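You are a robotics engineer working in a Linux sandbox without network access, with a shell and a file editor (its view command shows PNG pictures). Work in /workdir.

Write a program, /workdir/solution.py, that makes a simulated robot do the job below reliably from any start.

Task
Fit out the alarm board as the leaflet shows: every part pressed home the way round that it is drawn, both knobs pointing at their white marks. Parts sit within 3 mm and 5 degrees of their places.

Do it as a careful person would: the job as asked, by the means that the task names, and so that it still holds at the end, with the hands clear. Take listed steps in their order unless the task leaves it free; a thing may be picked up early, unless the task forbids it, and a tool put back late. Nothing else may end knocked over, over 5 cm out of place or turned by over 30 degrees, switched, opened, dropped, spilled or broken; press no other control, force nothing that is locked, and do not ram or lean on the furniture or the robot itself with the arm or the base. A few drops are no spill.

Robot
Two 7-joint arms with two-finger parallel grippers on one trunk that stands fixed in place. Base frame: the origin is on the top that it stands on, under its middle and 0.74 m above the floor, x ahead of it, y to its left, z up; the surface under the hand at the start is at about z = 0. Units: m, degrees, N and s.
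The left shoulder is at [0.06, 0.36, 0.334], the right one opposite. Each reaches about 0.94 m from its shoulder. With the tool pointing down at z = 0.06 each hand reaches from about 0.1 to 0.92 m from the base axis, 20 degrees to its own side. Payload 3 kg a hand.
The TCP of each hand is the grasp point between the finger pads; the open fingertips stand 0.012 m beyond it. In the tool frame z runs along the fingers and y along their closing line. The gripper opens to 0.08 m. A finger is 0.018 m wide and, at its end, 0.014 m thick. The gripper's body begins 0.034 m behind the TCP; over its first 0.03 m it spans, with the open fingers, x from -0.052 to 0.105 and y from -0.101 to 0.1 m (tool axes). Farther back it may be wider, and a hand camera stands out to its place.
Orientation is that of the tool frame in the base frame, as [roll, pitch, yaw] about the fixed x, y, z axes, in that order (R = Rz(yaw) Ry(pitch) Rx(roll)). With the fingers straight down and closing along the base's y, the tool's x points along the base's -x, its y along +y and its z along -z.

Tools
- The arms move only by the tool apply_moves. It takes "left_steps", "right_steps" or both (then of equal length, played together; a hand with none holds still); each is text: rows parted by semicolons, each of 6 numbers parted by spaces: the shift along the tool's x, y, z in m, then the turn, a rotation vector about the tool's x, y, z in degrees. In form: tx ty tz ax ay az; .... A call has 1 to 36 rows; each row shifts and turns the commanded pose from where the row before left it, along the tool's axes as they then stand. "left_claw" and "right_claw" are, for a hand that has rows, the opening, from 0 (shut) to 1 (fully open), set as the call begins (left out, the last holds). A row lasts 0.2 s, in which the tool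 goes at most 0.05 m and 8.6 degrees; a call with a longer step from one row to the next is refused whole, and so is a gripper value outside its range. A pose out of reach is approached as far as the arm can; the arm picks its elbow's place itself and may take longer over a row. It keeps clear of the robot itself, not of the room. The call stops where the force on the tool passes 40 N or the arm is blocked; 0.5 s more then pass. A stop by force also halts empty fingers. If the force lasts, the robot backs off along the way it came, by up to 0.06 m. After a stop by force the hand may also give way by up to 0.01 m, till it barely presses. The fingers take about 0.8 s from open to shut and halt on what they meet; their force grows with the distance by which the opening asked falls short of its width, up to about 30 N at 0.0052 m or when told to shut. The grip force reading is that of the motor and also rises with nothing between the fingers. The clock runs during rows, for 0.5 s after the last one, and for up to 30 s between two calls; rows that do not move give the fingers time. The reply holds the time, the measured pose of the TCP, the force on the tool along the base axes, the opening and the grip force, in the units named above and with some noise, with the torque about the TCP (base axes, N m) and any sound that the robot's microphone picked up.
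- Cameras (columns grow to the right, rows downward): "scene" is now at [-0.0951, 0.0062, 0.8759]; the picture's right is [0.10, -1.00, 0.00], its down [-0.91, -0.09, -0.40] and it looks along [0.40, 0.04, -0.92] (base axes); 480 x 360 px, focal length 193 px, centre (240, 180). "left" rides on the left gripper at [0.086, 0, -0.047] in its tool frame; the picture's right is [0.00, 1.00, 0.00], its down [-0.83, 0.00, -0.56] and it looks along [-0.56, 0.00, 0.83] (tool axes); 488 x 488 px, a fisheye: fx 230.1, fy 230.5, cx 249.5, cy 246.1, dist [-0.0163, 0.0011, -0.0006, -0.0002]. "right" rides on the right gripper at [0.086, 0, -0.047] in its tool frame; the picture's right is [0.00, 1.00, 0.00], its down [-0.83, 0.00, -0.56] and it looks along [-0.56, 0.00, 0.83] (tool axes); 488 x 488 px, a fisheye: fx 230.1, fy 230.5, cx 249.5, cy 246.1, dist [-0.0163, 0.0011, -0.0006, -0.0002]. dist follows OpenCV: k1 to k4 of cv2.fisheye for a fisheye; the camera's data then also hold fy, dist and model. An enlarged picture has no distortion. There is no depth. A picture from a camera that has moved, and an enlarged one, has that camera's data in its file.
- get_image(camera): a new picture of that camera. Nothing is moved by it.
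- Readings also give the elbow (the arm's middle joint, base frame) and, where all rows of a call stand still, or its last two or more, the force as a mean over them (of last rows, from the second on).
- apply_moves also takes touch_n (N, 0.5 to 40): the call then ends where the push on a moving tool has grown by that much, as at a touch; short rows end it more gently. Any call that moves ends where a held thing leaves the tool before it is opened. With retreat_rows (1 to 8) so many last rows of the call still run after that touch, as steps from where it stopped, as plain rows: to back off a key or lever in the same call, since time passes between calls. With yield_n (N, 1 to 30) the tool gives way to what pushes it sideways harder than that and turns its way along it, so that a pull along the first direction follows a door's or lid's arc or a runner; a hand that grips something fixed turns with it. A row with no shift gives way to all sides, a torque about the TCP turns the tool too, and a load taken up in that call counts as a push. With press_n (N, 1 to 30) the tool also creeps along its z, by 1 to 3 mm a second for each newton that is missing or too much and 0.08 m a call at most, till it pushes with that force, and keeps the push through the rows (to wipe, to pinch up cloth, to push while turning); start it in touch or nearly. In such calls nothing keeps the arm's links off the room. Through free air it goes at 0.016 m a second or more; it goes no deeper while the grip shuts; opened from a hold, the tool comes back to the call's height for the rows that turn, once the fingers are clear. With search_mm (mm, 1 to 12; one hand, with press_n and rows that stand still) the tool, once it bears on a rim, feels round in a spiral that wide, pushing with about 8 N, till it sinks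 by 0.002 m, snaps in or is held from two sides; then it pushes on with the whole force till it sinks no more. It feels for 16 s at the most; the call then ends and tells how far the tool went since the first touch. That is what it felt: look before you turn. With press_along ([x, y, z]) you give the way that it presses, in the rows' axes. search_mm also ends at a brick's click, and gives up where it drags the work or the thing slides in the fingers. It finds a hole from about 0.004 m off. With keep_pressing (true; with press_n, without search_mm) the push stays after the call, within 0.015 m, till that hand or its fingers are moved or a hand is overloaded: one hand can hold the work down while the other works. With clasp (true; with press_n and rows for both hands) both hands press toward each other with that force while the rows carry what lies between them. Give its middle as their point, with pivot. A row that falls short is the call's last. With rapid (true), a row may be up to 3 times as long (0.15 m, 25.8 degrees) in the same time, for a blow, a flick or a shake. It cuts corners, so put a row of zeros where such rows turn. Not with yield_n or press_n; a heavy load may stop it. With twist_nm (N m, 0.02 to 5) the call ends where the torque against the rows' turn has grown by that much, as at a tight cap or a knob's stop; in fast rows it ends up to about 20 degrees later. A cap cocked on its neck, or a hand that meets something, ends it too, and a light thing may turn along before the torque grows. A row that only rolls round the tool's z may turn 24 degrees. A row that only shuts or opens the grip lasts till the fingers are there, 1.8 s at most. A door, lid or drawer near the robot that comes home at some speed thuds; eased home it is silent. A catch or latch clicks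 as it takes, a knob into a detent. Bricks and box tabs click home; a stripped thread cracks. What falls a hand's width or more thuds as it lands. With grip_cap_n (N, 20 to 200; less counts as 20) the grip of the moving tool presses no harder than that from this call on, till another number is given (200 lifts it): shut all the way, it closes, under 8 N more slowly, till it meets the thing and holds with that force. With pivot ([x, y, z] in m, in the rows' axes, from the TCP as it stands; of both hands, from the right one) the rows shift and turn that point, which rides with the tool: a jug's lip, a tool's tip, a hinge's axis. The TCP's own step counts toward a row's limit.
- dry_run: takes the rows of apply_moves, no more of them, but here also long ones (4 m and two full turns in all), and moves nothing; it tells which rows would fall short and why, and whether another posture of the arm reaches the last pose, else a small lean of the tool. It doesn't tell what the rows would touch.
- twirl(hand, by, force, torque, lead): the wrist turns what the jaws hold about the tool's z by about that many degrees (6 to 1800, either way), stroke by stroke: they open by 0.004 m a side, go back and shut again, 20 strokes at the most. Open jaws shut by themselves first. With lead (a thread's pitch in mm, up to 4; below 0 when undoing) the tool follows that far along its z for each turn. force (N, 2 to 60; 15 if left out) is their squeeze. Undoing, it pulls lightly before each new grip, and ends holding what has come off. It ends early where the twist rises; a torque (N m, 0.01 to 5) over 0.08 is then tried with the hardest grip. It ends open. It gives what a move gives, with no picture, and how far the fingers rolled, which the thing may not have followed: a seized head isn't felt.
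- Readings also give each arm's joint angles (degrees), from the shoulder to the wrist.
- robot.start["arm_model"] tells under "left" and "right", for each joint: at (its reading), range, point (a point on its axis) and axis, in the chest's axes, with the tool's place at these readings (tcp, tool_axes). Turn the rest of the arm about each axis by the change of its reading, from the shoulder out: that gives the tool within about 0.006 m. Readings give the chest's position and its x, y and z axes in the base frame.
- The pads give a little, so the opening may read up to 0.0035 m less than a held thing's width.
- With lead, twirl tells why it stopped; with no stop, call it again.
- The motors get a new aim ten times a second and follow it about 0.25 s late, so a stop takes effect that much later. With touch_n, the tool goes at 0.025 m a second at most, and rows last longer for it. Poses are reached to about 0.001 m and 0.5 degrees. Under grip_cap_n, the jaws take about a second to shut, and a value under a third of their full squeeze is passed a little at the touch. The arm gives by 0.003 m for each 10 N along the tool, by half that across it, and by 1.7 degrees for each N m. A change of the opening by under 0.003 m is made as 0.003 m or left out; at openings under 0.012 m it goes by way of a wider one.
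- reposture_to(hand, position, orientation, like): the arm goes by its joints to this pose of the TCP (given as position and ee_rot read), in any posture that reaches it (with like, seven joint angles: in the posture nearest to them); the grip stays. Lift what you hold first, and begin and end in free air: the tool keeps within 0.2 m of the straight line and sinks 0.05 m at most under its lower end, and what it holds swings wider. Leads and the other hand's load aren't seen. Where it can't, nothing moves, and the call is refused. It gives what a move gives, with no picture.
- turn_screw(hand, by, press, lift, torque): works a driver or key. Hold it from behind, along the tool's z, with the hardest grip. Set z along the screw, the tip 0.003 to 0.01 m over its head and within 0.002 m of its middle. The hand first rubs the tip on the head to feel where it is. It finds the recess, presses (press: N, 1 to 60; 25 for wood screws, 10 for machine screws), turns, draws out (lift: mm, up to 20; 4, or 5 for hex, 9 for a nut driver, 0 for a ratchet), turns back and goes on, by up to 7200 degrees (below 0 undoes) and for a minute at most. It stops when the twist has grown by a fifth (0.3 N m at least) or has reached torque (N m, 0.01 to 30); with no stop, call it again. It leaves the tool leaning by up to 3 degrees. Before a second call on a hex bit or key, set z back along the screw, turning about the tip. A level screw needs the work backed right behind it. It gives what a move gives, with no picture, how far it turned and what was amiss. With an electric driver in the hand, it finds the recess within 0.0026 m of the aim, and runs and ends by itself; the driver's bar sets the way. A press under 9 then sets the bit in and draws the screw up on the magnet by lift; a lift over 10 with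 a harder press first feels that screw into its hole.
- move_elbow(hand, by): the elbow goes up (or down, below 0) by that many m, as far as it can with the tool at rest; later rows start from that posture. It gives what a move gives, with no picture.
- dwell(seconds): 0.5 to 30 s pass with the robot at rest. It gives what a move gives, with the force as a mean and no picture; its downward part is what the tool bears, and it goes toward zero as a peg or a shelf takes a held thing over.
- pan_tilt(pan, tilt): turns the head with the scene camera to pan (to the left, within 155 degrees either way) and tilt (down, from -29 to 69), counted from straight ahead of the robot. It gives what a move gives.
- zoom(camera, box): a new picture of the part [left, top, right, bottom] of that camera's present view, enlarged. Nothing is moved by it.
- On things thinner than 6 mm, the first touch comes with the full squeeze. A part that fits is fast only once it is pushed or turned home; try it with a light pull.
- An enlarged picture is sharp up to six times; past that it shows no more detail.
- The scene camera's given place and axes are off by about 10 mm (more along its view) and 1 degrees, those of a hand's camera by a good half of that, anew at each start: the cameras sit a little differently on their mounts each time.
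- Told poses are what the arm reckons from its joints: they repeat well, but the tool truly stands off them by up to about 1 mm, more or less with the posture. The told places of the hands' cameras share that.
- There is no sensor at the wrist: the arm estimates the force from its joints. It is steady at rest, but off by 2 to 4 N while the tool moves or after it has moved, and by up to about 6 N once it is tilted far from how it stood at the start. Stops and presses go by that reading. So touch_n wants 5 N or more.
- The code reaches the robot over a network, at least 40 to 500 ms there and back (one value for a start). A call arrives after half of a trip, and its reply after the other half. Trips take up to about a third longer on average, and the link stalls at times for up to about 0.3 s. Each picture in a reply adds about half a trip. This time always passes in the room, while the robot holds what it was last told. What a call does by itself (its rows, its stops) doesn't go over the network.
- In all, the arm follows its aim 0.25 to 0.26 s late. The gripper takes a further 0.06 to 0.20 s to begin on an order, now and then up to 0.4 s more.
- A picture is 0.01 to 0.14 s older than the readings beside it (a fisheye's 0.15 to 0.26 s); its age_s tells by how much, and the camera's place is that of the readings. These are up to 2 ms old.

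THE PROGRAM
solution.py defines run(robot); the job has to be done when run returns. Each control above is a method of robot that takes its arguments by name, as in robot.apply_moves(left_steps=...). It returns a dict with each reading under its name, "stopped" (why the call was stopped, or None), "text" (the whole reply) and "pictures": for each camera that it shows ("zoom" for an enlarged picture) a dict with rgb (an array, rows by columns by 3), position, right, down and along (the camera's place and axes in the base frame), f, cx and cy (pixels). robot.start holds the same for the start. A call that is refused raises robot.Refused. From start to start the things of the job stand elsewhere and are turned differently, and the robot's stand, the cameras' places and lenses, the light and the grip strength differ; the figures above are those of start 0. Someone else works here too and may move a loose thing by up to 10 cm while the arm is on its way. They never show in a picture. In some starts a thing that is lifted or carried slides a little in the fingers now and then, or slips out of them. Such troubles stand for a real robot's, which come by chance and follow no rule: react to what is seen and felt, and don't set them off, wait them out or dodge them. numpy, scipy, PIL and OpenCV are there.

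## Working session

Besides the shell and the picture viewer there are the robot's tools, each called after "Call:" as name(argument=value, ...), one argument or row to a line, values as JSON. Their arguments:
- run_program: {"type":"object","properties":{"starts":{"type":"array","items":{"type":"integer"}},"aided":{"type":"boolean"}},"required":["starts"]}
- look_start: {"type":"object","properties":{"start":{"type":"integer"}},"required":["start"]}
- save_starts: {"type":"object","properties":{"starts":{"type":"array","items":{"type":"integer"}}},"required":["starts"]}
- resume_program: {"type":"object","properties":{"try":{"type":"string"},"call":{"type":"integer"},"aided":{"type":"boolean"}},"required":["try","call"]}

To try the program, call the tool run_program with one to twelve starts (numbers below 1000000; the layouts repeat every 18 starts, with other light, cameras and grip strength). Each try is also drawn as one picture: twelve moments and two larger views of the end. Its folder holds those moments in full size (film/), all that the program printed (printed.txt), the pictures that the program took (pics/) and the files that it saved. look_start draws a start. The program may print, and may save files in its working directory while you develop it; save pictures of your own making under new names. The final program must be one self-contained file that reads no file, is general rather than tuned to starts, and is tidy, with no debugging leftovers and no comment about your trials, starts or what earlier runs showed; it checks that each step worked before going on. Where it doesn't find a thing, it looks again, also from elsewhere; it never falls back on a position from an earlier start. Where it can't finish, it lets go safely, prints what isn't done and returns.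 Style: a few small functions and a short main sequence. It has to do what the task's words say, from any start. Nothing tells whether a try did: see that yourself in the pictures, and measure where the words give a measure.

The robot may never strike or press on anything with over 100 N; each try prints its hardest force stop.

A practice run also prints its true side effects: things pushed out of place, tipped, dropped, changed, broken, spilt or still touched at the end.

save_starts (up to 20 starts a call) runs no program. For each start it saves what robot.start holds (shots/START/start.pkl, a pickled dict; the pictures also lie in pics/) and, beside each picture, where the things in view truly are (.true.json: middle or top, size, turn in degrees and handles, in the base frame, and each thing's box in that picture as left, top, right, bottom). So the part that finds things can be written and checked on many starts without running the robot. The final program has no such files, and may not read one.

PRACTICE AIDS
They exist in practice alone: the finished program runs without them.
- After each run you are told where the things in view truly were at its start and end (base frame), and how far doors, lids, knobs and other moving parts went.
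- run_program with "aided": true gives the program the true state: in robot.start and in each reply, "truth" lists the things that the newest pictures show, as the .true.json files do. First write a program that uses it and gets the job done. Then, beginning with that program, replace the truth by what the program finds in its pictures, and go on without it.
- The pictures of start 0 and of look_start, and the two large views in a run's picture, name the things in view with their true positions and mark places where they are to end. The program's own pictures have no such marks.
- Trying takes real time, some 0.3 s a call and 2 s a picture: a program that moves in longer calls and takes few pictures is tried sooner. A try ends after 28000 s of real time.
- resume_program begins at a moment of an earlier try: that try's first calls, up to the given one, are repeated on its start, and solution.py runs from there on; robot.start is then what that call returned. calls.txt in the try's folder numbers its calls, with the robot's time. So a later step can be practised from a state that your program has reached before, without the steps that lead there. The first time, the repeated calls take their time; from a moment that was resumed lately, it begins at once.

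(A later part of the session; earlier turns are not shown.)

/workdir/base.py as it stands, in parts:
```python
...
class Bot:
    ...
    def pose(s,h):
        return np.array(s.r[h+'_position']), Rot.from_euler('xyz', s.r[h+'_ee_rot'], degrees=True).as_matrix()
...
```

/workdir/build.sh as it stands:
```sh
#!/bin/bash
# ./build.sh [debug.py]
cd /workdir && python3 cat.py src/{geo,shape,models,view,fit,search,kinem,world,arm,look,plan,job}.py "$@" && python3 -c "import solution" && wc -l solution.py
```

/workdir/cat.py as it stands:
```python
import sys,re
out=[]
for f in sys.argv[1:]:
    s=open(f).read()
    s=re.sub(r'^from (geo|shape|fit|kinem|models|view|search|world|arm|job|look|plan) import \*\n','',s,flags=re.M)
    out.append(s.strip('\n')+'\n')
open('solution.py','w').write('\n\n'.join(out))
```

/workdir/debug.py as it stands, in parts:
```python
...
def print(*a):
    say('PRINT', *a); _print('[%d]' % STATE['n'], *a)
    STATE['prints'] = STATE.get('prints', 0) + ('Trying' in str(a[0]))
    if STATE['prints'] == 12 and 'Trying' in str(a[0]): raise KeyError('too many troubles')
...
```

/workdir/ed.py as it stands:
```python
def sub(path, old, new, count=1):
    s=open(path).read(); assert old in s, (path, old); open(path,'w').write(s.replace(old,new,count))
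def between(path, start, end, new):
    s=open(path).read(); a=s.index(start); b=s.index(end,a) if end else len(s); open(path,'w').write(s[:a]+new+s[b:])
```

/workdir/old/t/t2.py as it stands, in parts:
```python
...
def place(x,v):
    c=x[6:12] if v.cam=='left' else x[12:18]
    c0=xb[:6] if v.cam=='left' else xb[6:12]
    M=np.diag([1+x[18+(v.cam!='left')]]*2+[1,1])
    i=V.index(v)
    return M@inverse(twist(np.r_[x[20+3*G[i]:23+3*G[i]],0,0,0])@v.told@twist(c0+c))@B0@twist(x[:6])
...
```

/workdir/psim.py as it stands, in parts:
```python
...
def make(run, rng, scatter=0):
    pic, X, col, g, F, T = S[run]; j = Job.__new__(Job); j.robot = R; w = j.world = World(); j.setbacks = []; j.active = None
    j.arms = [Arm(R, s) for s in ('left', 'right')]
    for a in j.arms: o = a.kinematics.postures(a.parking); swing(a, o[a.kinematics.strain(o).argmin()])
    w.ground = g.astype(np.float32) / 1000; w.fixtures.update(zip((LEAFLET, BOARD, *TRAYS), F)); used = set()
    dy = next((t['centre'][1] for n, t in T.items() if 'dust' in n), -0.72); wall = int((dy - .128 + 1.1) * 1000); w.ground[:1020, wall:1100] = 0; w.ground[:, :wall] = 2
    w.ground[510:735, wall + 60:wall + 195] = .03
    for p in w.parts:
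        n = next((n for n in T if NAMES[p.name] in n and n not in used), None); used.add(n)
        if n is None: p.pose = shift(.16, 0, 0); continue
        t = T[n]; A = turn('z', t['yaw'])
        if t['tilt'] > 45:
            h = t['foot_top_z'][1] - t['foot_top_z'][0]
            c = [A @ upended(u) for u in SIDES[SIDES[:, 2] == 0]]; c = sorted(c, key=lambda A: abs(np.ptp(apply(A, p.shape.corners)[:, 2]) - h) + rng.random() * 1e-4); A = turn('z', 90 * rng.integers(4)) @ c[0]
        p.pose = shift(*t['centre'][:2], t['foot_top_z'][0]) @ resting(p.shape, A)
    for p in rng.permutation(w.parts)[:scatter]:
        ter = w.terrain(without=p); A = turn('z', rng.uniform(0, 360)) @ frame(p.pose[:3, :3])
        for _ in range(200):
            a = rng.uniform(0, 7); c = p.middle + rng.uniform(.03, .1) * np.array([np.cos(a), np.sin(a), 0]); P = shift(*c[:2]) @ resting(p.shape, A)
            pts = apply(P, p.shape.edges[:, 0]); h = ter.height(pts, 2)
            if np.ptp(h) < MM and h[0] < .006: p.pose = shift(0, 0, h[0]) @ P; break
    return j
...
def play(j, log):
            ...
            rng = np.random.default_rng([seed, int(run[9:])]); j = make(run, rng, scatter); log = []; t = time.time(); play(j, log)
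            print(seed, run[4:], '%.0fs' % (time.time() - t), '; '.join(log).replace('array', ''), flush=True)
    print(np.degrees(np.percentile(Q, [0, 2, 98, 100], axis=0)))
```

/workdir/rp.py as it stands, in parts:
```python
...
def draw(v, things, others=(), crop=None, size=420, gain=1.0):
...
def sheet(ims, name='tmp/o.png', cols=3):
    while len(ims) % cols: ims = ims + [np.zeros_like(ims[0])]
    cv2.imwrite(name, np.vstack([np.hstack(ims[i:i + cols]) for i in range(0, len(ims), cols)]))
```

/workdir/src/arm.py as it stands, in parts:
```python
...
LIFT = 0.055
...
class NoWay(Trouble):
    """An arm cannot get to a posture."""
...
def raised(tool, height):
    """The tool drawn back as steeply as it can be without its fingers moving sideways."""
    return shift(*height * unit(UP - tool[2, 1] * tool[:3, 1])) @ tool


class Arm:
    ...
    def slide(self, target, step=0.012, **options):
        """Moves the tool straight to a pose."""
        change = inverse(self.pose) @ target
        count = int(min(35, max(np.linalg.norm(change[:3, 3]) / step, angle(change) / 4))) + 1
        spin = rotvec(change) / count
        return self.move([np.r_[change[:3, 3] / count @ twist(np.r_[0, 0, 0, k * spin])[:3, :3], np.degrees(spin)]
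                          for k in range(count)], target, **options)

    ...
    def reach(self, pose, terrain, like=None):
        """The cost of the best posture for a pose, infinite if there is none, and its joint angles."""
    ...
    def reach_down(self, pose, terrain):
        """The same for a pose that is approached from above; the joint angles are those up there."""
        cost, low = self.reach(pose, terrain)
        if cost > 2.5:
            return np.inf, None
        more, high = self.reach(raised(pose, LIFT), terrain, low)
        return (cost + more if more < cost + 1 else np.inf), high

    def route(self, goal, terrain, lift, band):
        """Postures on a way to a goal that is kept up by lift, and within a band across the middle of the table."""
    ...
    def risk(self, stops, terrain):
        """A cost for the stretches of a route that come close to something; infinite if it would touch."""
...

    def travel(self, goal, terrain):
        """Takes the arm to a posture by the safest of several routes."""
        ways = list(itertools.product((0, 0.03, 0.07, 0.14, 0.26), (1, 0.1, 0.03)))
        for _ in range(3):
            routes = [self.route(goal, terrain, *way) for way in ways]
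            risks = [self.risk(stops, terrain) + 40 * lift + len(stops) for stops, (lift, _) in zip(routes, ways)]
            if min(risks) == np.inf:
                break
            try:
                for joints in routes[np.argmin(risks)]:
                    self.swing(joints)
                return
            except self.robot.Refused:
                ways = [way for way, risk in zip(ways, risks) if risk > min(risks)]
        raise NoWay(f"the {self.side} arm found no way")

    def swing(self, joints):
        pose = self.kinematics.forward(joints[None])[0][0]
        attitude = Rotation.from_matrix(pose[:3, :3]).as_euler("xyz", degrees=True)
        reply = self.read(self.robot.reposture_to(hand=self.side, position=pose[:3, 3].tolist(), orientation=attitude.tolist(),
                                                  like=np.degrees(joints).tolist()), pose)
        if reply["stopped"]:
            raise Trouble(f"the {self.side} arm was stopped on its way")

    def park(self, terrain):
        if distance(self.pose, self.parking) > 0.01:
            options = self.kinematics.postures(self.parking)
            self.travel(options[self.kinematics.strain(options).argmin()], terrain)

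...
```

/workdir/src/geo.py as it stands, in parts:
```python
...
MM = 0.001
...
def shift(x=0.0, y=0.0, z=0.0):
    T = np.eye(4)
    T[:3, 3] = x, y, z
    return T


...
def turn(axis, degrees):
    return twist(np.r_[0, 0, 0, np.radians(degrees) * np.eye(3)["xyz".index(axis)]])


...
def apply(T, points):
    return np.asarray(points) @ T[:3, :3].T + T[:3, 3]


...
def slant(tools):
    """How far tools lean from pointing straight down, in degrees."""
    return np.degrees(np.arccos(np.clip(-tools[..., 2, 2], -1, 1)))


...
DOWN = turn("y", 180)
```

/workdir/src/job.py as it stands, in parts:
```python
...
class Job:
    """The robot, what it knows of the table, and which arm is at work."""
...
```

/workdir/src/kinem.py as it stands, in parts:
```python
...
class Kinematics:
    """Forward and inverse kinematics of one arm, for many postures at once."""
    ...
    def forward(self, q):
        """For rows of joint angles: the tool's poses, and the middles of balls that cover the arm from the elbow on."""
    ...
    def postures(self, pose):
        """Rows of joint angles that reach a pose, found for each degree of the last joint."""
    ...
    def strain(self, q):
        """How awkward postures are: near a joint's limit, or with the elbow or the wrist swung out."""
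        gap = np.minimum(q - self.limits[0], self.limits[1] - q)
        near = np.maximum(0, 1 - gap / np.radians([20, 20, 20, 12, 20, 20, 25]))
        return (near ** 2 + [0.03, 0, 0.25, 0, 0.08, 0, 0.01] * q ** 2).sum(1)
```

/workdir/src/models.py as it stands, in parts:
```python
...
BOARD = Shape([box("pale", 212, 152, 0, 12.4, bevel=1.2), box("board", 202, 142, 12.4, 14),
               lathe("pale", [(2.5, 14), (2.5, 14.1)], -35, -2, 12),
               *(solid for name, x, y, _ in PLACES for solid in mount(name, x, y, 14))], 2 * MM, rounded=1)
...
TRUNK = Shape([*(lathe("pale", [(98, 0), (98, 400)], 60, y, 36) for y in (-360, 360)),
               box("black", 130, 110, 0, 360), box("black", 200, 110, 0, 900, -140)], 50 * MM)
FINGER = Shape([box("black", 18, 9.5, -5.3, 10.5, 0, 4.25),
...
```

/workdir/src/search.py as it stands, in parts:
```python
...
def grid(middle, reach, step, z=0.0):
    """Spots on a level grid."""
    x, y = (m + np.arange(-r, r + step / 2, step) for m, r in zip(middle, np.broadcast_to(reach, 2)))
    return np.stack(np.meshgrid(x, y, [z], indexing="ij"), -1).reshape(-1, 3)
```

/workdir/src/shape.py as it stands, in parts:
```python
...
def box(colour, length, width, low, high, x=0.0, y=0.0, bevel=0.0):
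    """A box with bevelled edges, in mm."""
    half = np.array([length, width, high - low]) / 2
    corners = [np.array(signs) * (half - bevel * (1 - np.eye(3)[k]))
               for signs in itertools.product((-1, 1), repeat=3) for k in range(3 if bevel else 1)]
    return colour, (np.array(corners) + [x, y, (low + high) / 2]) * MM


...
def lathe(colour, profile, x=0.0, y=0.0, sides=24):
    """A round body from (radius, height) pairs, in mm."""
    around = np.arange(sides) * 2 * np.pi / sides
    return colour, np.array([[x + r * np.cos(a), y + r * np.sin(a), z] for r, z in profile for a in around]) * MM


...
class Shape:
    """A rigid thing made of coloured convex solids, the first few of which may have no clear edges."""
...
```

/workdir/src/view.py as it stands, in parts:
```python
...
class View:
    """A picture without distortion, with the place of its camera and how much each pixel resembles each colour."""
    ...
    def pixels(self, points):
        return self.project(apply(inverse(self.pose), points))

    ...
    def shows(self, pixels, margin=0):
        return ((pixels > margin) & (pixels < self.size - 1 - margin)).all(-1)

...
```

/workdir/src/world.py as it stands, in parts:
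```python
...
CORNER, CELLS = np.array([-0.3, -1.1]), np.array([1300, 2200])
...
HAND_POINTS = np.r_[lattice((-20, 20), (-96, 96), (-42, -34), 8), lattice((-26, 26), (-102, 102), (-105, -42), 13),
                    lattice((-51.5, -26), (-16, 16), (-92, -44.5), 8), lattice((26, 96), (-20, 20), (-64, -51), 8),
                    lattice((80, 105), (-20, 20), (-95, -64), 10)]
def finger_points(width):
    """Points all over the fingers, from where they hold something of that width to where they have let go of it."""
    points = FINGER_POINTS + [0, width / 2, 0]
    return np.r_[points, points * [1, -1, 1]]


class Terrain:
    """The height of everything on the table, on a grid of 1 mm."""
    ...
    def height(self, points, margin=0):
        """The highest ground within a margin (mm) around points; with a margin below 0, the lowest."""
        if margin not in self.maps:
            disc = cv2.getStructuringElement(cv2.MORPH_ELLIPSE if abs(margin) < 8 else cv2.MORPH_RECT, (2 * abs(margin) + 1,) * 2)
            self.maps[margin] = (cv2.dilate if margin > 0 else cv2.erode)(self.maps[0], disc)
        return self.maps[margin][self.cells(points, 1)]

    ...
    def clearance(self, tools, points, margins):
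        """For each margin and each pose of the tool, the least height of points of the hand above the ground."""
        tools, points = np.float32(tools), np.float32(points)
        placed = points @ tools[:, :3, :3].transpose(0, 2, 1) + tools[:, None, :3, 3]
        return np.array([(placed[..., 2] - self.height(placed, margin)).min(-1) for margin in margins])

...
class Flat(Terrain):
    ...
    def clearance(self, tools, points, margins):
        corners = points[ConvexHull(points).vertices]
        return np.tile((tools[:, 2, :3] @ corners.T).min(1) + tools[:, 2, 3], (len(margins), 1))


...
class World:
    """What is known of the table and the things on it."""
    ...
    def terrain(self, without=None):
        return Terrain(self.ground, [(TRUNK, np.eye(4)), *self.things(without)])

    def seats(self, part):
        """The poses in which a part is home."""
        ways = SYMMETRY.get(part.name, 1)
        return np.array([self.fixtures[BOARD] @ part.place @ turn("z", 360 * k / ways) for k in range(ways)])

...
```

View /workdir/tmp/o.png

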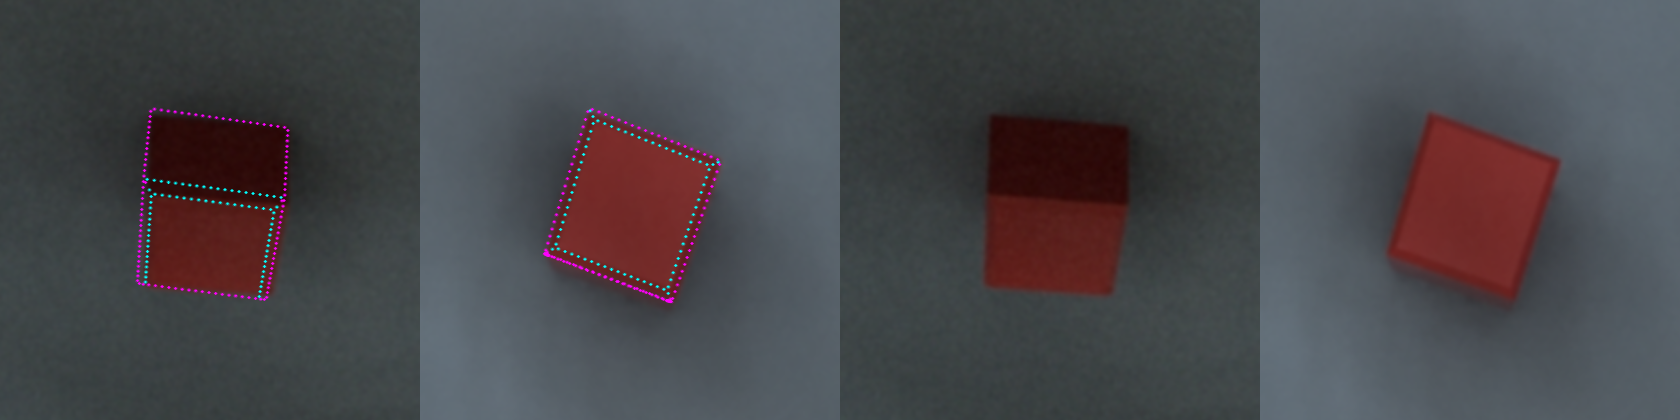

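```bash
cd /workdir && export OMP_NUM_THREADS=1 OPENBLAS_NUM_THREADS=1; cat > t31.py <<'E'
from psim import *
import arm as A
seed,run,scatter=int(sys.argv[1]),sys.argv[2],int(sys.argv[3])
run=[r for r in S if r.endswith('start'+run)][0]
tr=Arm.travel
def travel(a,q,ter):
    try: tr(a,q,ter)
    except NoWay:
        print(a.side,np.degrees(a.joints),a.pose[:3,3]*1e3,'->',np.degrees(q),a.kinematics.forward(q[None])[0][0][:3,3]*1e3,'slant',slant(a.kinematics.forward(q[None])[0][0]))
        for way in itertools.product((0, 0.07, 0.26), (1, 0.1, 0.03)):
            stops=a.route(q,ter,*way)
            path = np.concatenate([np.linspace(x, b, int(np.abs(b - x).max() / 0.025) + 2) for x, b in zip([a.joints, *stops], stops)])
            tools, balls = a.kinematics.forward(path)
            load = apply(a.held, a.part.shape.corners) if a.part else np.zeros((0,3))
            near, far = ter.clearance(tools, np.r_[HAND_POINTS, finger_points(a.width), load], (3, 20))
            room=a.room(balls,ter)
            print(way,len(stops),len(path),'near %.0f @%d'%(near.min()*1e3,near.argmin()),tools[near.argmin(),:3,3]*1e3,'room %.0f @%d'%(room.min()*1e3,room.argmin()),'ends %.0f %.0f | %.0f %.0f'%(near[0]*1e3,room[0]*1e3,near[-1]*1e3,room[-1]*1e3))
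        raise SystemExit
Arm.travel=travel
rng = np.random.default_rng([seed, int(run[9:])]); j = make(run, rng, scatter); log = []; play(j, log); print(log)
E
python3 t31.py 6 3 13; python3 t31.py 6 2 13;  cut -c1-200 tmp/ps6.txt | tail -n +8
```

```text
right [ -0. -43.   0. 125.  -0.  98.  -0.] [ 360. -360.  550.] -> [ 42.  67.  46.  76.  -8.  48. -89.] [183. 378.  76.] slant 35.99996163194575
(0, 1) 5 98 near -328 @97 [183. 378.  76.] room 2 @93 ends 526 165 | -328 2
(0, 0.1) 6 120 near -328 @119 [183. 378.  76.] room 2 @119 ends 526 165 | -328 2
(0, 0.03) 6 95 near -328 @92 [183. 378.  76.] room 2 @92 ends 526 165 | -328 2
(0.07, 1) 6 103 near -328 @102 [183. 378.  76.] room 1 @90 ends 526 165 | -328 2
(0.07, 0.1) 6 117 near -328 @116 [183. 378.  76.] room 2 @116 ends 526 165 | -328 2
(0.07, 0.03) 6 95 near -328 @92 [183. 378.  76.] room 2 @92 ends 526 165 | -328 2
(0.26, 1) 6 102 near -328 @101 [183. 378.  76.] room -3 @79 ends 526 165 | -328 2
(0.26, 0.1) 6 124 near -328 @123 [183. 378.  76.] room 2 @123 ends 526 165 | -328 2
(0.26, 0.03) 6 108 near -328 @105 [183. 378.  76.] room 2 @105 ends 526 165 | -328 2
left [ 55.  69.  28.  56. -69.  57.  93.] [ 406. -391.   83.] -> [52. 69. 12. 51. 32. 91. 51.] [ 304. -300.   85.] slant 51.999997883596784
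(0, 1) 2 74 near -9 @43 [ 365. -294.   32.] room 36 @49 ends 55 38 | 55 58
(0, 0.1) 2 74 near -9 @43 [ 365. -294.   32.] room 36 @49 ends 55 38 | 55 58
(0, 0.03) 3 76 near -9 @43 [ 365. -294.   32.] room 36 @49 ends 55 38 | 55 58
(0.07, 1) 4 85 near -4 @39 [ 378. -300.   32.] room 37 @39 ends 55 38 | 55 58
(0.07, 0.1) 4 85 near -4 @39 [ 378. -300.   32.] room 37 @39 ends 55 38 | 55 58
(0.07, 0.03) 4 79 near -9 @46 [ 365. -294.   32.] room 36 @52 ends 55 38 | 55 58
(0.26, 1) 4 95 near -4 @40 [ 378. -300.   32.] room 35 @10 ends 55 38 | 55 58
(0.26, 0.1) 4 95 near -4 @40 [ 378. -300.   32.] room 35 @10 ends 55 38 | 55 58
(0.26, 0.03) 4 80 near -9 @47 [ 365. -294.   32.] room 35 @10 ends 55 38 | 55 58
6 start15 157s con:RR; rel:R; ter:R; kno:RRRRRRRR LOOP
```

```bash
cd /workdir && export OMP_NUM_THREADS=1 OPENBLAS_NUM_THREADS=1; pkill -f psim.py; python3 - <<'E'
from ed import *
sub('src/arm.py','''        if cost > 2.5:
            return np.inf, None
''','''        if cost > 2.5 or terrain.clearance([raised(pose, LIFT)], HAND_POINTS, [5]) < 0:
            return np.inf, None
''')
between('src/arm.py','    def travel(self, goal, terrain):','    def swing(self','''    def travel(self, goal, terrain, detour=True):
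        """Takes the arm to a posture by the safest of several routes, if need be by way of its parking place."""
        ways = list(itertools.product((0, 0.03, 0.07, 0.14, 0.26), (1, 0.1, 0.03)))
        for _ in range(4):
            routes = [self.route(goal, terrain, *way) for way in ways]
            risks = [self.risk(stops, terrain) + 40 * lift + len(stops) for stops, (lift, _) in zip(routes, ways)]
            if min(risks, default=np.inf) == np.inf:
                break
            try:
                for joints in routes[np.argmin(risks)]:
                    self.swing(joints)
                return
            except self.robot.Refused:
                ways = [way for way, risk in zip(ways, risks) if risk > min(risks)]
        if not detour:
            raise NoWay(f"the {self.side} arm found no way")
        self.park(terrain)
        self.travel(goal, terrain, False)

''')
sub('src/arm.py','''self.travel(options[self.kinematics.strain(options).argmin()], terrain)''','''self.travel(options[self.kinematics.strain(options).argmin()], terrain, False)''')
E
cat > t32.py <<'E'
from psim import *
import psim
seed,run,scatter,name=int(sys.argv[1]),sys.argv[2],int(sys.argv[3]),sys.argv[4]
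run=[r for r in S if r.endswith('start'+run)][0]
cg=psim.choose_grasp; cs=psim.choose_seat; cr=psim.choose_rest
def g(j,p):
    r=cg(j,p)
    if name in p.name: print(p.name,p.middle*1e3,'up',p.pose[2,:3]*100,'board',j.world.fixtures[BOARD][:2,3]*1e3,'seat',j.world.seats(p)[0][:3,3]*1e3,r and (r[0].side,'inpart',slant(r[2]),'world',slant(p.pose@r[2]),(r[2]@[0,0,.012,1])[:3]*1e3),flush=True)
    return r
psim.choose_grasp=g
rng = np.random.default_rng([seed, int(run[9:])]); j = make(run, rng, scatter); log = []; play(j, log); print(log)
E
python3 t32.py 6 15 13 knob
```

```text
knob [230. 295.  13.] up [  0.   0. 100.] board [252.  -4.] seat [166. -33.  22.] ('right', 'inpart', np.float64(8.999999999999984), 'world', np.float64(8.999999999999984), array([3., 3., 4.]))
knob [350. 100.   8.] up [  0.   0. 100.] board [252.  -4.] seat [166. -33.  22.] ('left', 'inpart', np.float64(0.0), 'world', np.float64(0.0), array([-0., -0.,  4.]))
knob [ 290. -140.    8.] up [  0.   0. 100.] board [252.  -4.] seat [166. -33.  22.] ('left', 'inpart', np.float64(0.0), 'world', np.float64(0.0), array([-0.,  0.,  4.]))
knob [ 350. -140.    8.] up [  0.   0. 100.] board [252.  -4.] seat [166. -33.  22.] ('left', 'inpart', np.float64(0.0), 'world', np.float64(0.0), array([-0., -0.,  4.]))
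knob [490. 320.   8.] up [  0.   0. 100.] board [252.  -4.] seat [166. -33.  22.] ('left', 'inpart', np.float64(0.0), 'world', np.float64(0.0), array([-0.,  0.,  4.]))
knob [530. 360.   8.] up [  0.  -0. 100.] board [252.  -4.] seat [166. -33.  22.] ('left', 'inpart', np.float64(0.0), 'world', np.float64(1.9090959104164224e-06), array([-0., -0.,  4.]))
knob [530. 420.   8.] up [  0.   0. 100.] board [252.  -4.] seat [166. -33.  22.] ('left', 'inpart', np.float64(0.0), 'world', np.float64(0.0), array([-0.,  0.,  4.]))
knob [530. 480.   8.] up [  0.  -0. 100.] board [252.  -4.] seat [166. -33.  22.] ('left', 'inpart', np.float64(0.0), 'world', np.float64(1.9090959104164224e-06), array([-0., -0.,  4.]))
knob [229. 173.  13.] up [  0.   0. 100.] board [252.  -4.] seat [204. -41.  22.] ('right', 'inpart', np.float64(18.000000000000007), 'world', np.float64(18.000000000000007), array([-0., -0.,  7.]))
['con:RR', 'rel:R', 'ter:R', 'kno:RRRRRRRR LOOP']
```

```bash
cd /workdir && python3 - <<'E'
import cv2,glob
a=cv2.imread('runs/021_start7/film.png'); print(a.shape)
f=sorted(glob.glob('runs/021_start7/film/*')); print(f)
ims=[cv2.imread(x) for x in f[7:11]]; print(ims[0].shape)
import numpy as np
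cv2.imwrite('tmp/o.png',np.vstack([np.hstack(ims[:2]),np.hstack(ims[2:4])]))
E
```

```text
(1000, 1280, 3)
['runs/021_start7/film/00_0s.png', 'runs/021_start7/film/01_20s.png', 'runs/021_start7/film/02_55s.png', 'runs/021_start7/film/03_78s.png', 'runs/021_start7/film/04_102s.png', 'runs/021_start7/film/05_131s.png', 'runs/021_start7/film/06_216s.png', 'runs/021_start7/film/07_328s.png', 'runs/021_start7/film/08_430s.png', 'runs/021_start7/film/09_532s.png', 'runs/021_start7/film/10_701s.png', 'runs/021_start7/film/11_843s.png']
(400, 640, 3)
```

View /workdir/tmp/o.png

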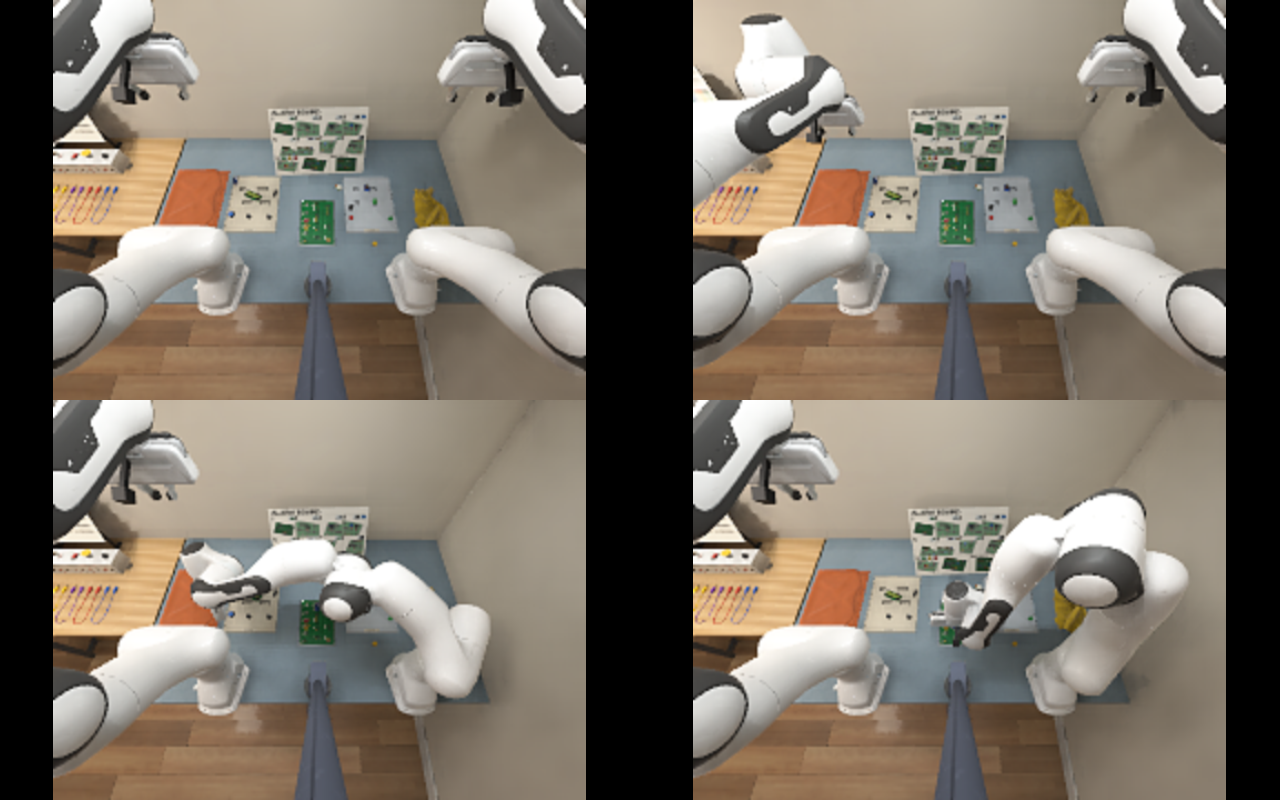

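```bash
cd /workdir && cat exp5.py | head -60
```

```text
import pickle
def run(robot):
    job = Job(robot); rng = np.random.default_rng(1); out = []
    world = World(); terrain = world.terrain()
    for arm in job.arms:
        for own in (False, True):
            col = arm.kinematics.points[0] * [1, 1 if own else -1, 0]
            done = 0
            while done < (22 if not own else 14):
                a = np.radians(rng.uniform(-75, 75)); d = np.array([np.cos(a), np.sin(a), 0])
                b = a + np.radians(rng.uniform(-90, 90))
                R = turn('z', np.degrees(b)) @ turn('y', rng.choice([0, 10, 20, 30, 40])) @ turn('z', rng.uniform(0, 360)) @ DOWN
                pose = lambda r: shift(*(col + r * d + [0, 0, 0.075])) @ R
                r = 0.24
                if abs(pose(r)[1, 3]) > 0.52: continue
                c, q = arm.reach(pose(r), terrain)
                if c > 2.5 or terrain.crowding(pose(r)[None], 0.02, np.zeros(1))[0] == np.inf: continue
                done += 1
                try: arm.travel(q, terrain)
                except Trouble as e: out.append(dict(side=arm.side, own=own, kind='start', q=q, frm=arm.joints)); continue
                safe = q; step = 0.024
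                while r > 0.07:
                    opts = arm.kinematics.postures(pose(r - step)); res = 'noik'
                    if len(opts):
                        dist = ((opts - arm.joints) ** 2).sum(1); k = (dist + 0.3 * arm.kinematics.strain(opts)).argmin()
                        if dist[k] < 1.0:
                            try: arm.swing(opts[k]); res = 'ok'
                            except robot.Refused as e: res = 'refused ' + str(e)
                            except Trouble as e: res = 'stopped'
                            out.append(dict(side=arm.side, own=own, kind=res, q=opts[k], got=arm.joints, r=r - step, pose=pose(r - step)))
                    if res == 'ok': r -= step
                    elif step > 0.004 and res != 'stopped': step /= 2
                    else: break
                row = inverse(arm.pose)[:3, :3] @ (-0.003 * d)
                t = robot.dry_run(**{arm.side + '_steps': '; '.join(['%f %f %f 0 0 0' % tuple(row)] * 20)})['text']
                out.append(dict(side=arm.side, own=own, kind='dry', q=arm.joints, r=r, text=t, last=res, pose=pose(r), d=d))
                with contextlib.suppress(Trouble, robot.Refused): arm.swing(safe)
                try: arm.park(terrain)
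                except Trouble as e:
                    out.append(dict(side=arm.side, own=own, kind='nopark', q=arm.joints))
                    arm.slide(shift(0.1, 0, 0.2) @ arm.pose, 0.04)
                    with contextlib.suppress(Trouble): arm.park(terrain)
                pickle.dump(dict(out=out, start=robot.start, parked=[a.joints for a in job.arms]), open('exp.pkl', 'wb'))
```

```bash
cd /workdir && cat > exp7.py <<'E'
import pickle
def run(robot):
    job = Job(robot); rng = np.random.default_rng(1); out = []; pics = []
    ground = np.zeros(CELLS, np.float32)
    terrain = Terrain(ground, [(Shape([lathe("pale", [(98, 0), (98, 400)], 60, y, 36) for y in (-360, 360)], 50 * MM), np.eye(4))])
    arm = job.arms[0]
    for x, y, z, yaw in ((0.33, 0.0, 0.3, 170), (0.2, 0.13, 0.3, -110), (0.25, -0.12, 0.3, 130), (0.35, 0.05, 0.45, -160)):
        c, q = arm.reach(shift(x, y, z) @ turn('z', yaw) @ turn('y', -15) @ DOWN, terrain)
        if c < np.inf:
            with contextlib.suppress(Trouble):
                arm.travel(q, World().terrain()); robot.dwell(seconds=0.5); pics.append(robot.zoom(camera='left', box=[60, 60, 428, 428])['pictures']['zoom'])
    for yaw in range(0, 360, 30):
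        for y in (-0.035, 0.04):
            pose = lambda x: shift(x, y, 0.075) @ turn('z', yaw) @ DOWN
            x = 0.22; c, q = arm.reach(pose(x), terrain)
            if c > 2.5: continue
            try: arm.travel(q, World().terrain())
            except Trouble: out.append(dict(kind='start', q=q, pose=pose(x))); continue
            safe, step = q, 0.024
            while x > 0.03:
                opts = arm.kinematics.postures(pose(x - step)); res = 'noik'
                if len(opts):
                    dist = ((opts - arm.joints) ** 2).sum(1); k = (dist + 0.3 * arm.kinematics.strain(opts)).argmin()
                    if dist[k] < 1.0:
                        try: arm.swing(opts[k]); res = 'ok'
                        except robot.Refused as e: res = 'refused ' + str(e)
                        except Trouble as e: res = 'stopped'
                        out.append(dict(kind=res, q=opts[k], got=arm.joints, pose=pose(x - step)))
                if res == 'ok': x -= step
                elif step > 0.004 and res != 'stopped': step /= 2
                else: break
            print(yaw, y, 'x %.0f' % (x * 1e3), res[:60])
            with contextlib.suppress(Trouble, robot.Refused): arm.swing(safe)
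            arm.slide(shift(0.08, 0, 0.08) @ arm.pose, 0.04)
    pickle.dump(dict(out=out, pics=pics, start=robot.start), open('exp.pkl', 'wb'))
E
./build.sh exp7.py; python3 - <<'E'
import pickle
S=pickle.load(open('tmp/scenes.pkl','rb'))
import numpy as np
for k,v in S.items(): B=v[4][1]; print(k,(B[:2,3]*1e3).round(),np.degrees(np.arctan2(B[1,0],B[0,0])).round())
E
```

```text
1652 solution.py
009_start2 [334. -80.] -88.0
009_start3 [334.  17.] -81.0
009_start6 [382.  90.] 94.0
009_start8 [ 357. -155.] -100.0
009_start9 [265.  34.] -31.0
009_start11 [316. -69.] -90.0
009_start12 [260.  20.] -10.0
009_start15 [252.  -4.] -12.0
009_start16 [353. 151.] -180.0
009_start17 [ 328. -171.] -80.0
```

Call:
run_program(
  starts=[6],
  aided=true,
)

```text
start 6: the program ran to its end; ended at 366 s after 357 calls; force stops 0; side effects: none; picture: runs/022_start6/film.png
truly, at the start (base frame, m): alarm board middle [0.383, 0.089, 0.016], turned 94.0 degrees; memory chip middle [0.318, 0.289, 0.011], turned -111.0 degrees; controller module middle [0.305, 0.406, 0.013], turned -118.0 degrees; blue relay middle [0.563, 0.406, 0.009], turned 125.0 degrees; round siren middle [0.33, -0.15, 0.017], turned -68.0 degrees; display module middle [0.425, 0.31, 0.014], turned -90.0 degrees; motion sensor middle [0.397, -0.128, 0.019], turned 93.0 degrees; smoke sensor middle [0.425, -0.205, 0.018], turned -90.0 degrees; green terminal block middle [0.381, -0.208, 0.013], turned 164.0 degrees; pointer knob middle [0.253, 0.351, 0.013], turned 140.0 degrees; yellow key top middle [0.248, -0.275, 0.011], turned 71.0 degrees; green key top middle [0.23, -0.184, 0.011], turned -113.0 degrees; alarm leaflet middle [0.6, 0.099, 0.133], turned -89.0 degrees; grey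 parts tray middle [0.355, -0.18, 0.007], turned -90.0 degrees; beige parts tray middle [0.355, 0.34, 0.007], turned -90.0 degrees; orange t-shirt middle [0.374, 0.617, 0.007], its own corners (two of the hem, then the upper outer ends) [[0.237, 0.484, 0.011], [0.512, 0.484, 0.011], [0.422, 0.592, 0.005], [0.327, 0.594, 0.005]], the middle of its top edge [0.375, 0.505, 0.006], 44% lying open
truly, at the end (base frame, m): alarm board middle [0.29, 0.068, 0.016], turned 95.0 degrees; memory chip middle [0.318, 0.289, 0.011], turned -111.0 degrees; controller module middle [0.305, 0.406, 0.013], turned -118.0 degrees; blue relay middle [0.563, 0.406, 0.009], turned 125.0 degrees; round siren middle [0.33, -0.15, 0.017], turned -68.0 degrees; display module middle [0.425, 0.31, 0.014], turned -90.0 degrees; motion sensor middle [0.397, -0.128, 0.019], turned 93.0 degrees; smoke sensor middle [0.425, -0.205, 0.018], turned -90.0 degrees; green terminal block middle [0.381, -0.208, 0.013], turned 164.0 degrees; pointer knob middle [0.253, 0.351, 0.013], turned 140.0 degrees; pointer knob middle [0.158, 0.243, 0.008], turned 3.0 degrees; red key top middle [0.159, -0.208, 0.006], turned -4.0 degrees; yellow key top middle [0.248, -0.275, 0.011], turned 71.0 degrees; green key top middle [0.23, -0.184, 0.011], turned -113.0 degrees; grey parts tray middle [0.355, -0.18, 0.007], turned -90.0 degrees; alarm leaflet middle [0.6, 0.099, 0.133], turned -89.0 degrees
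0 0.04 x 43 refused it found no way there; nothing moved
30 0.04 x 112 refused it found no way there; nothing moved
60 -0.035 x 112 refused it found no way there; nothing moved
90 -0.035 x 103 refused it found no way there; nothing moved
90 0.04 x 94 refused it found no way there; nothing moved
120 -0.035 x 55 refused it found no way there; nothing moved
120 0.04 x 109 refused it found no way there; nothing moved
150 -0.035 x 73 refused it found no way there; nothing moved
150 0.04 x 73 refused it found no way there; nothing moved
180 -0.035 x 67 refused it found no way there; nothing moved
180 0.04 x 43 refused it found no way there; nothing moved
210 -0.035 x 73 refused it found no way there; nothing moved
210 0.04 x 55 refused it found no way there; nothing moved
240 -0.035 x 109 refused it found no way there; nothing moved
240 0.04 x 55 refused it found no way there; nothing moved
270 -0.035 x 100 refused it found no way there; nothing moved
270 0.04 x 76 refused it found no way there; nothing moved
300 -0.035 x 76 refused it found no way there; nothing moved
300 0.04 x 109 refused it found no way there; nothing moved
330 0.04 x 73 refused it found no way there; nothing moved
```

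```bash
cd /workdir && python3 - <<'E'
from rp import *
d=pickle.load(open('runs/022_start6/exp.pkl','rb'))
ims=[]
for p in d['pics']:
    v=View(p,1); im=p['rgb'][...,::-1].copy()
    for x,y in ((0,0),(0.03,0.03),(0.03,-0.03),(-0.03,0.03),(-0.03,-0.03)):
        for z in np.arange(0,.6,.05):
            q=v.pixels(np.array([x,y,z])); 
            if v.shows(q): cv2.circle(im,tuple(q.astype(int).tolist()),2,(0,0,255) if x==0 else (0,255,0),-1)
    ims.append(cv2.resize(im,(640,640))); print(p['rgb'].shape,p['position'])
sheet(ims,cols=2)
E
```

```text
(488, 488, 3) [ 0.42 -0.02  0.32]
(488, 488, 3) [0.23 0.22 0.32]
(488, 488, 3) [ 0.31 -0.19  0.32]
(488, 488, 3) [0.44 0.08 0.47]
```

View /workdir/tmp/o.png

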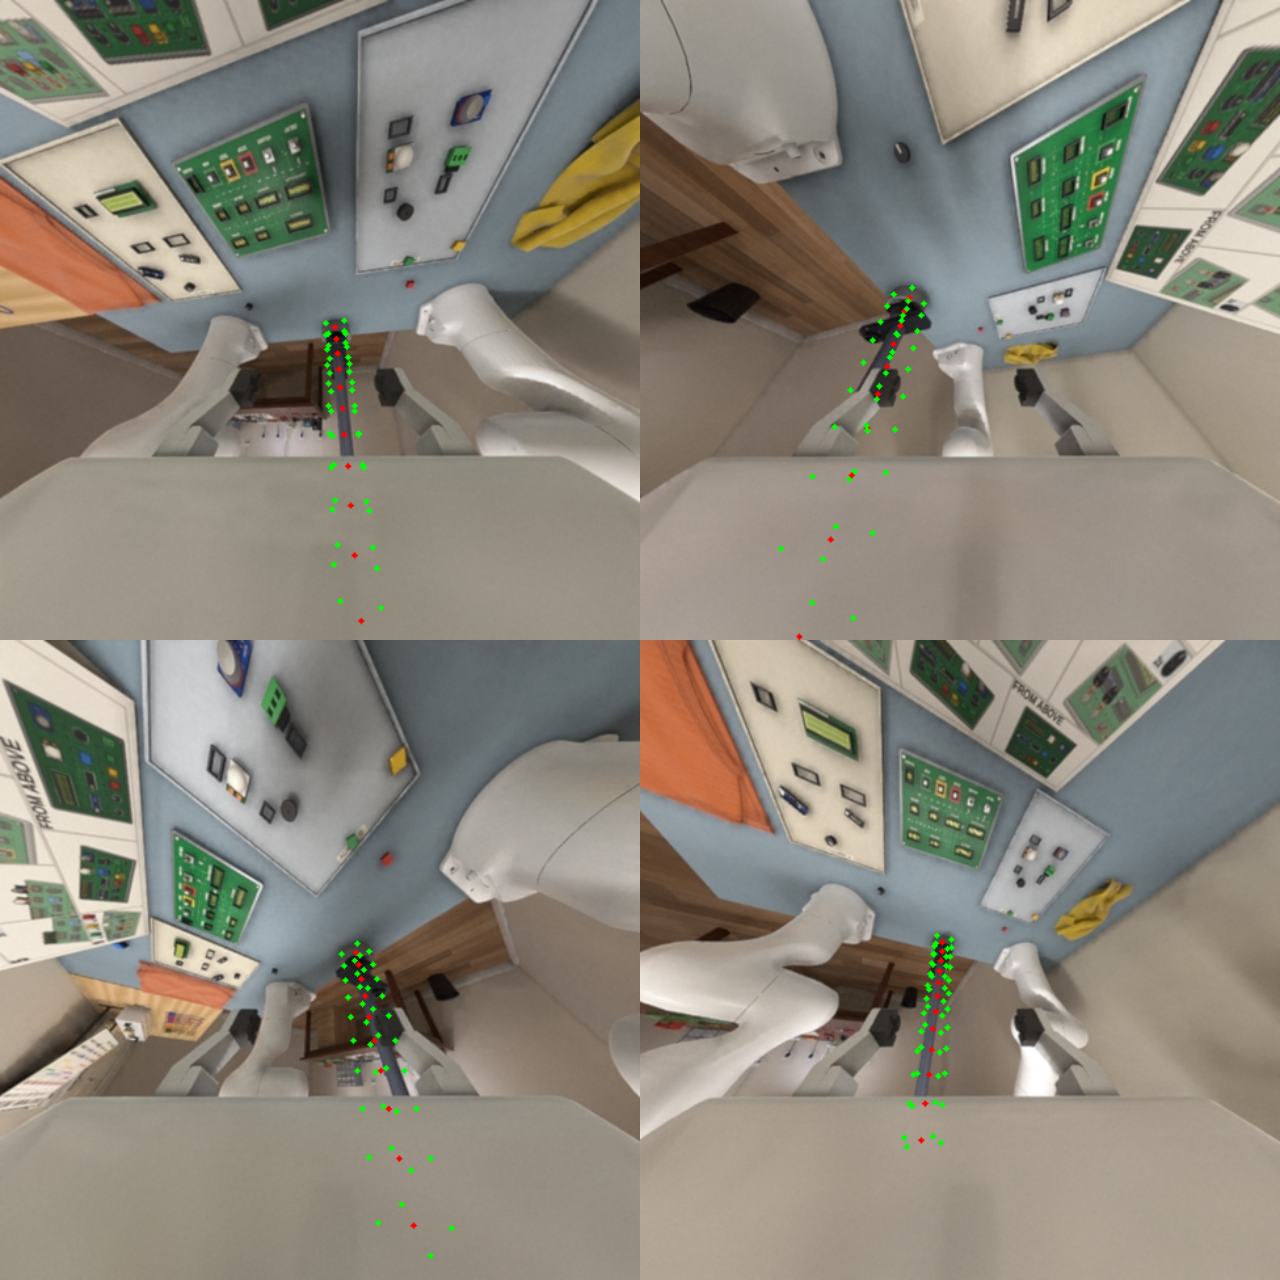

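```bash
cd /workdir && python3 - <<'E'
from rp import *
d=pickle.load(open('runs/022_start6/exp.pkl','rb'))
ims=[]
for p in d['pics'][:3]:
    v=View(p,0.35); im=draw(v,[],crop=(np.array([0,0,.08]),.17),size=520,gain=1.6)
    c=v.pixels(np.array([0,0,.08])); k=520/(2*.17*v.scale)
    for x in (-.05,0,.05):
        for z in np.arange(0,.3,.05):
            q=(v.pixels(np.array([x,0,z]))-c)*k+260; cv2.circle(im,tuple(q.astype(int).tolist()),2,(0,0,255) if x==0 else (0,255,0),-1)
    ims.append(im)
sheet(ims,cols=3)
K=Kinematics(d['start'],'left')
last={}
for o in d['out']:
    if o['kind']=='start': continue
    key=(round(o['pose'][1,3],3),round(np.degrees(np.arctan2(o['pose'][1,0],o['pose'][0,0]))))
    if o['kind']=='ok': last[key]=o
for key,o in last.items():
    T,b=K.forward(o['q'][None]); b=b[0]; pts=apply(T[0],np.r_[HAND_POINTS,finger_points(.08)])
    r=np.hypot(pts[:,0],pts[:,1]); r2=np.hypot(pts[:,0]+.05,pts[:,1]); k=r.argmin(); rb=np.hypot(b[:,0]+.05,b[:,1])
    print(key,'x %.0f'%(T[0][0,3]*1e3),'hand r %.0f at'%(r.min()*1e3),(pts[k]*1e3).round(),'r2 %.0f'%(r2.min()*1e3),'ball r2 %.0f'%(rb.min()*1e3),(b[rb.argmin()]*1e3).round())
E
```

```text
(np.float64(0.04), 180) x 43 hand r 17 at [ 17.   2. 180.] r2 20 ball r2 101 [ 43.  40. 305.]
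(np.float64(0.04), -150) x 112 hand r 12 at [ 11.   5. 170.] r2 61 ball r2 151 [ 42. 120. 282.]
(np.float64(-0.035), -120) x 112 hand r 12 at [ 11.  -7. 117.] r2 61 ball r2 166 [112. -35. 155.]
(np.float64(-0.035), -90) x 103 hand r 9 at [  1.  -9. 117.] r2 52 ball r2 126 [ 59.  62. 282.]
(np.float64(0.04), -90) x 94 hand r 15 at [  5.  14. 180.] r2 44 ball r2 149 [ 94.  40. 305.]
(np.float64(-0.035), -60) x 55 hand r 15 at [ 15.   2. 167.] r2 57 ball r2 89 [ 13.  63. 282.]
(np.float64(0.04), -60) x 109 hand r 14 at [  8.  12. 180.] r2 59 ball r2 151 [ 40. 121. 282.]
(np.float64(-0.035), -30) x 73 hand r 29 at [ 24. -16. 167.] r2 74 ball r2 95 [ 24.  60. 282.]
(np.float64(0.04), -30) x 73 hand r 18 at [ 12. -13. 180.] r2 61 ball r2 129 [ 73.  40. 305.]
(np.float64(-0.035), 0) x 67 hand r 25 at [ 15. -19. 167.] r2 68 ball r2 92 [ 20.  61. 282.]
(np.float64(0.04), 0) x 43 hand r 17 at [ 17.   2. 180.] r2 48 ball r2 101 [ 43.  40. 305.]
(np.float64(-0.035), 30) x 73 hand r 20 at [ 19.   7. 180.] r2 63 ball r2 93 [ 22.  59. 282.]
(np.float64(0.04), 30) x 55 hand r 16 at [ 14.   7. 167.] r2 59 ball r2 112 [ 55.  40. 305.]
(np.float64(-0.035), 60) x 109 hand r 10 at [  8.  -7. 180.] r2 58 ball r2 112 [ 49.  53. 282.]
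(np.float64(0.04), 60) x 55 hand r 16 at [ 15.   3. 167.] r2 61 ball r2 112 [ 55.  40. 305.]
(np.float64(-0.035), 90) x 100 hand r 9 at [ -2.  -9. 117.] r2 49 ball r2 106 [ 41.  54. 282.]
(np.float64(0.04), 90) x 76 hand r 14 at [ -1.  14. 180.] r2 28 ball r2 132 [ 76.  40. 305.]
(np.float64(-0.035), 120) x 76 hand r 29 at [ 26.  11. 139.] r2 67 ball r2 94 [ 24.  58. 282.]
(np.float64(0.04), 120) x 109 hand r 14 at [  8.  12. 180.] r2 59 ball r2 151 [ 40. 121. 282.]
(np.float64(0.04), 150) x 73 hand r 18 at [ 12. -13. 142.] r2 61 ball r2 129 [ 73.  40. 305.]
```

View /workdir/tmp/o.png

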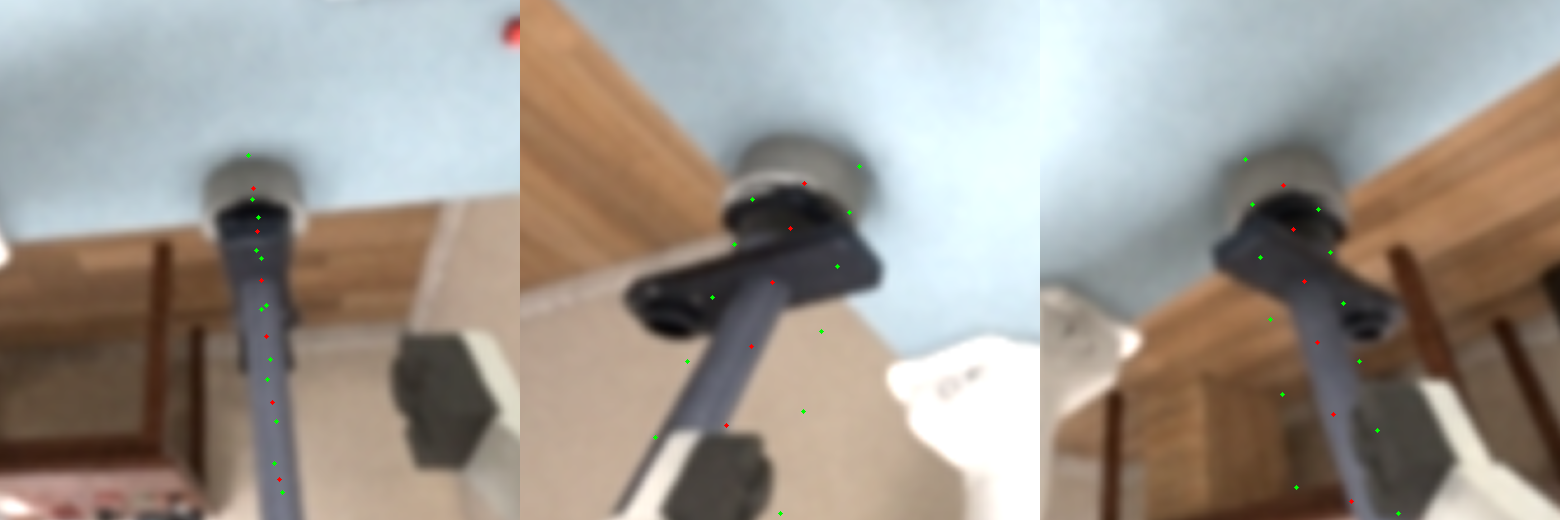

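```bash
cd /workdir && export OMP_NUM_THREADS=1 OPENBLAS_NUM_THREADS=1; rm -rf runs/022*/pics; python3 - <<'E'
from ed import *
sub('src/models.py','''box("black", 130, 110, 0, 360), box("black", 200, 110, 0, 900, -140)]''','''box("black", 180, 84, 0, 105, -25), box("black", 200, 56, 0, 900, -85)]''')
sub('psim.py','''    for p in rng.permutation(w.parts)[:scatter]:''','''    if scatter:
        B = w.fixtures.pop(BOARD); ter = w.terrain()
        for _ in range(200):
            a = rng.uniform(0, 7); P = shift(*rng.uniform(.05, .1) * np.array([np.cos(a), np.sin(a), 0])) @ B
            if ter.height(apply(P, grid((0, 0), (.106, .076), .004)), 3).max() < MM: B = P; break
        w.fixtures[BOARD] = B
    for p in rng.permutation(w.parts)[:scatter]:''')
sub('psim.py','''print(seed, run[4:], ''','''print(seed, run[4:], j.world.fixtures[BOARD][:2, 3] * 1e3, ''')
sub('psim.py','''            if np.ptp(h) < MM and h[0] < .006:''','''            if np.ptp(h) < MM and h[0] < .006 and c[0] > .1:''')
E
(python3 psim.py 13 6 > tmp/ps6.txt 2>&1 &); (python3 psim.py 13 7 > tmp/ps7.txt 2>&1 &); sleep 570; cut -c1-250 tmp/ps6.txt tmp/ps7.txt
```

```text
6 start2 [424. -59.] 81s rel:R; smo:RRRRRRRR LOOP; ter:R
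6 start3 [266.   5.] 90s rel:R; ter:RR; kno:R; red:D; yel:R
6 start6 [326.  63.] 70s rel:DDRR; ter:R
6 start8 [ 323. -197.] 99s rel:R; ter:R; yel:DR; gre:R
6 start9 [215.  61.] 85s mem:R; rel:R; ter:RR; kno:DR
6 start11 [262. -51.] 63s con:DDD; rel:RR; ter:R
6 start12 [313.  29.] 60s rel:R; smo:RR
7 start2 [385. -74.] 60s rel:R; ter:R
7 start3 [396.  42.] 64s rel:R; ter:R; yel:D
7 start6 [352.  46.] 62s rel:R; ter:R
7 start8 [ 438. -155.] 74s rel:R; smo:R; yel:R
7 start9 [206.  60.] 86s rel:R; ter:R; kno:DR
7 start11 [378. -48.] 63s rel:R; ter:R; yel:D
7 start12 [345.  34.] 66s rel:R; smo:DRRR
7 start15 [313.  -2.] 47s con:DDR; rel:R; ter:R
```

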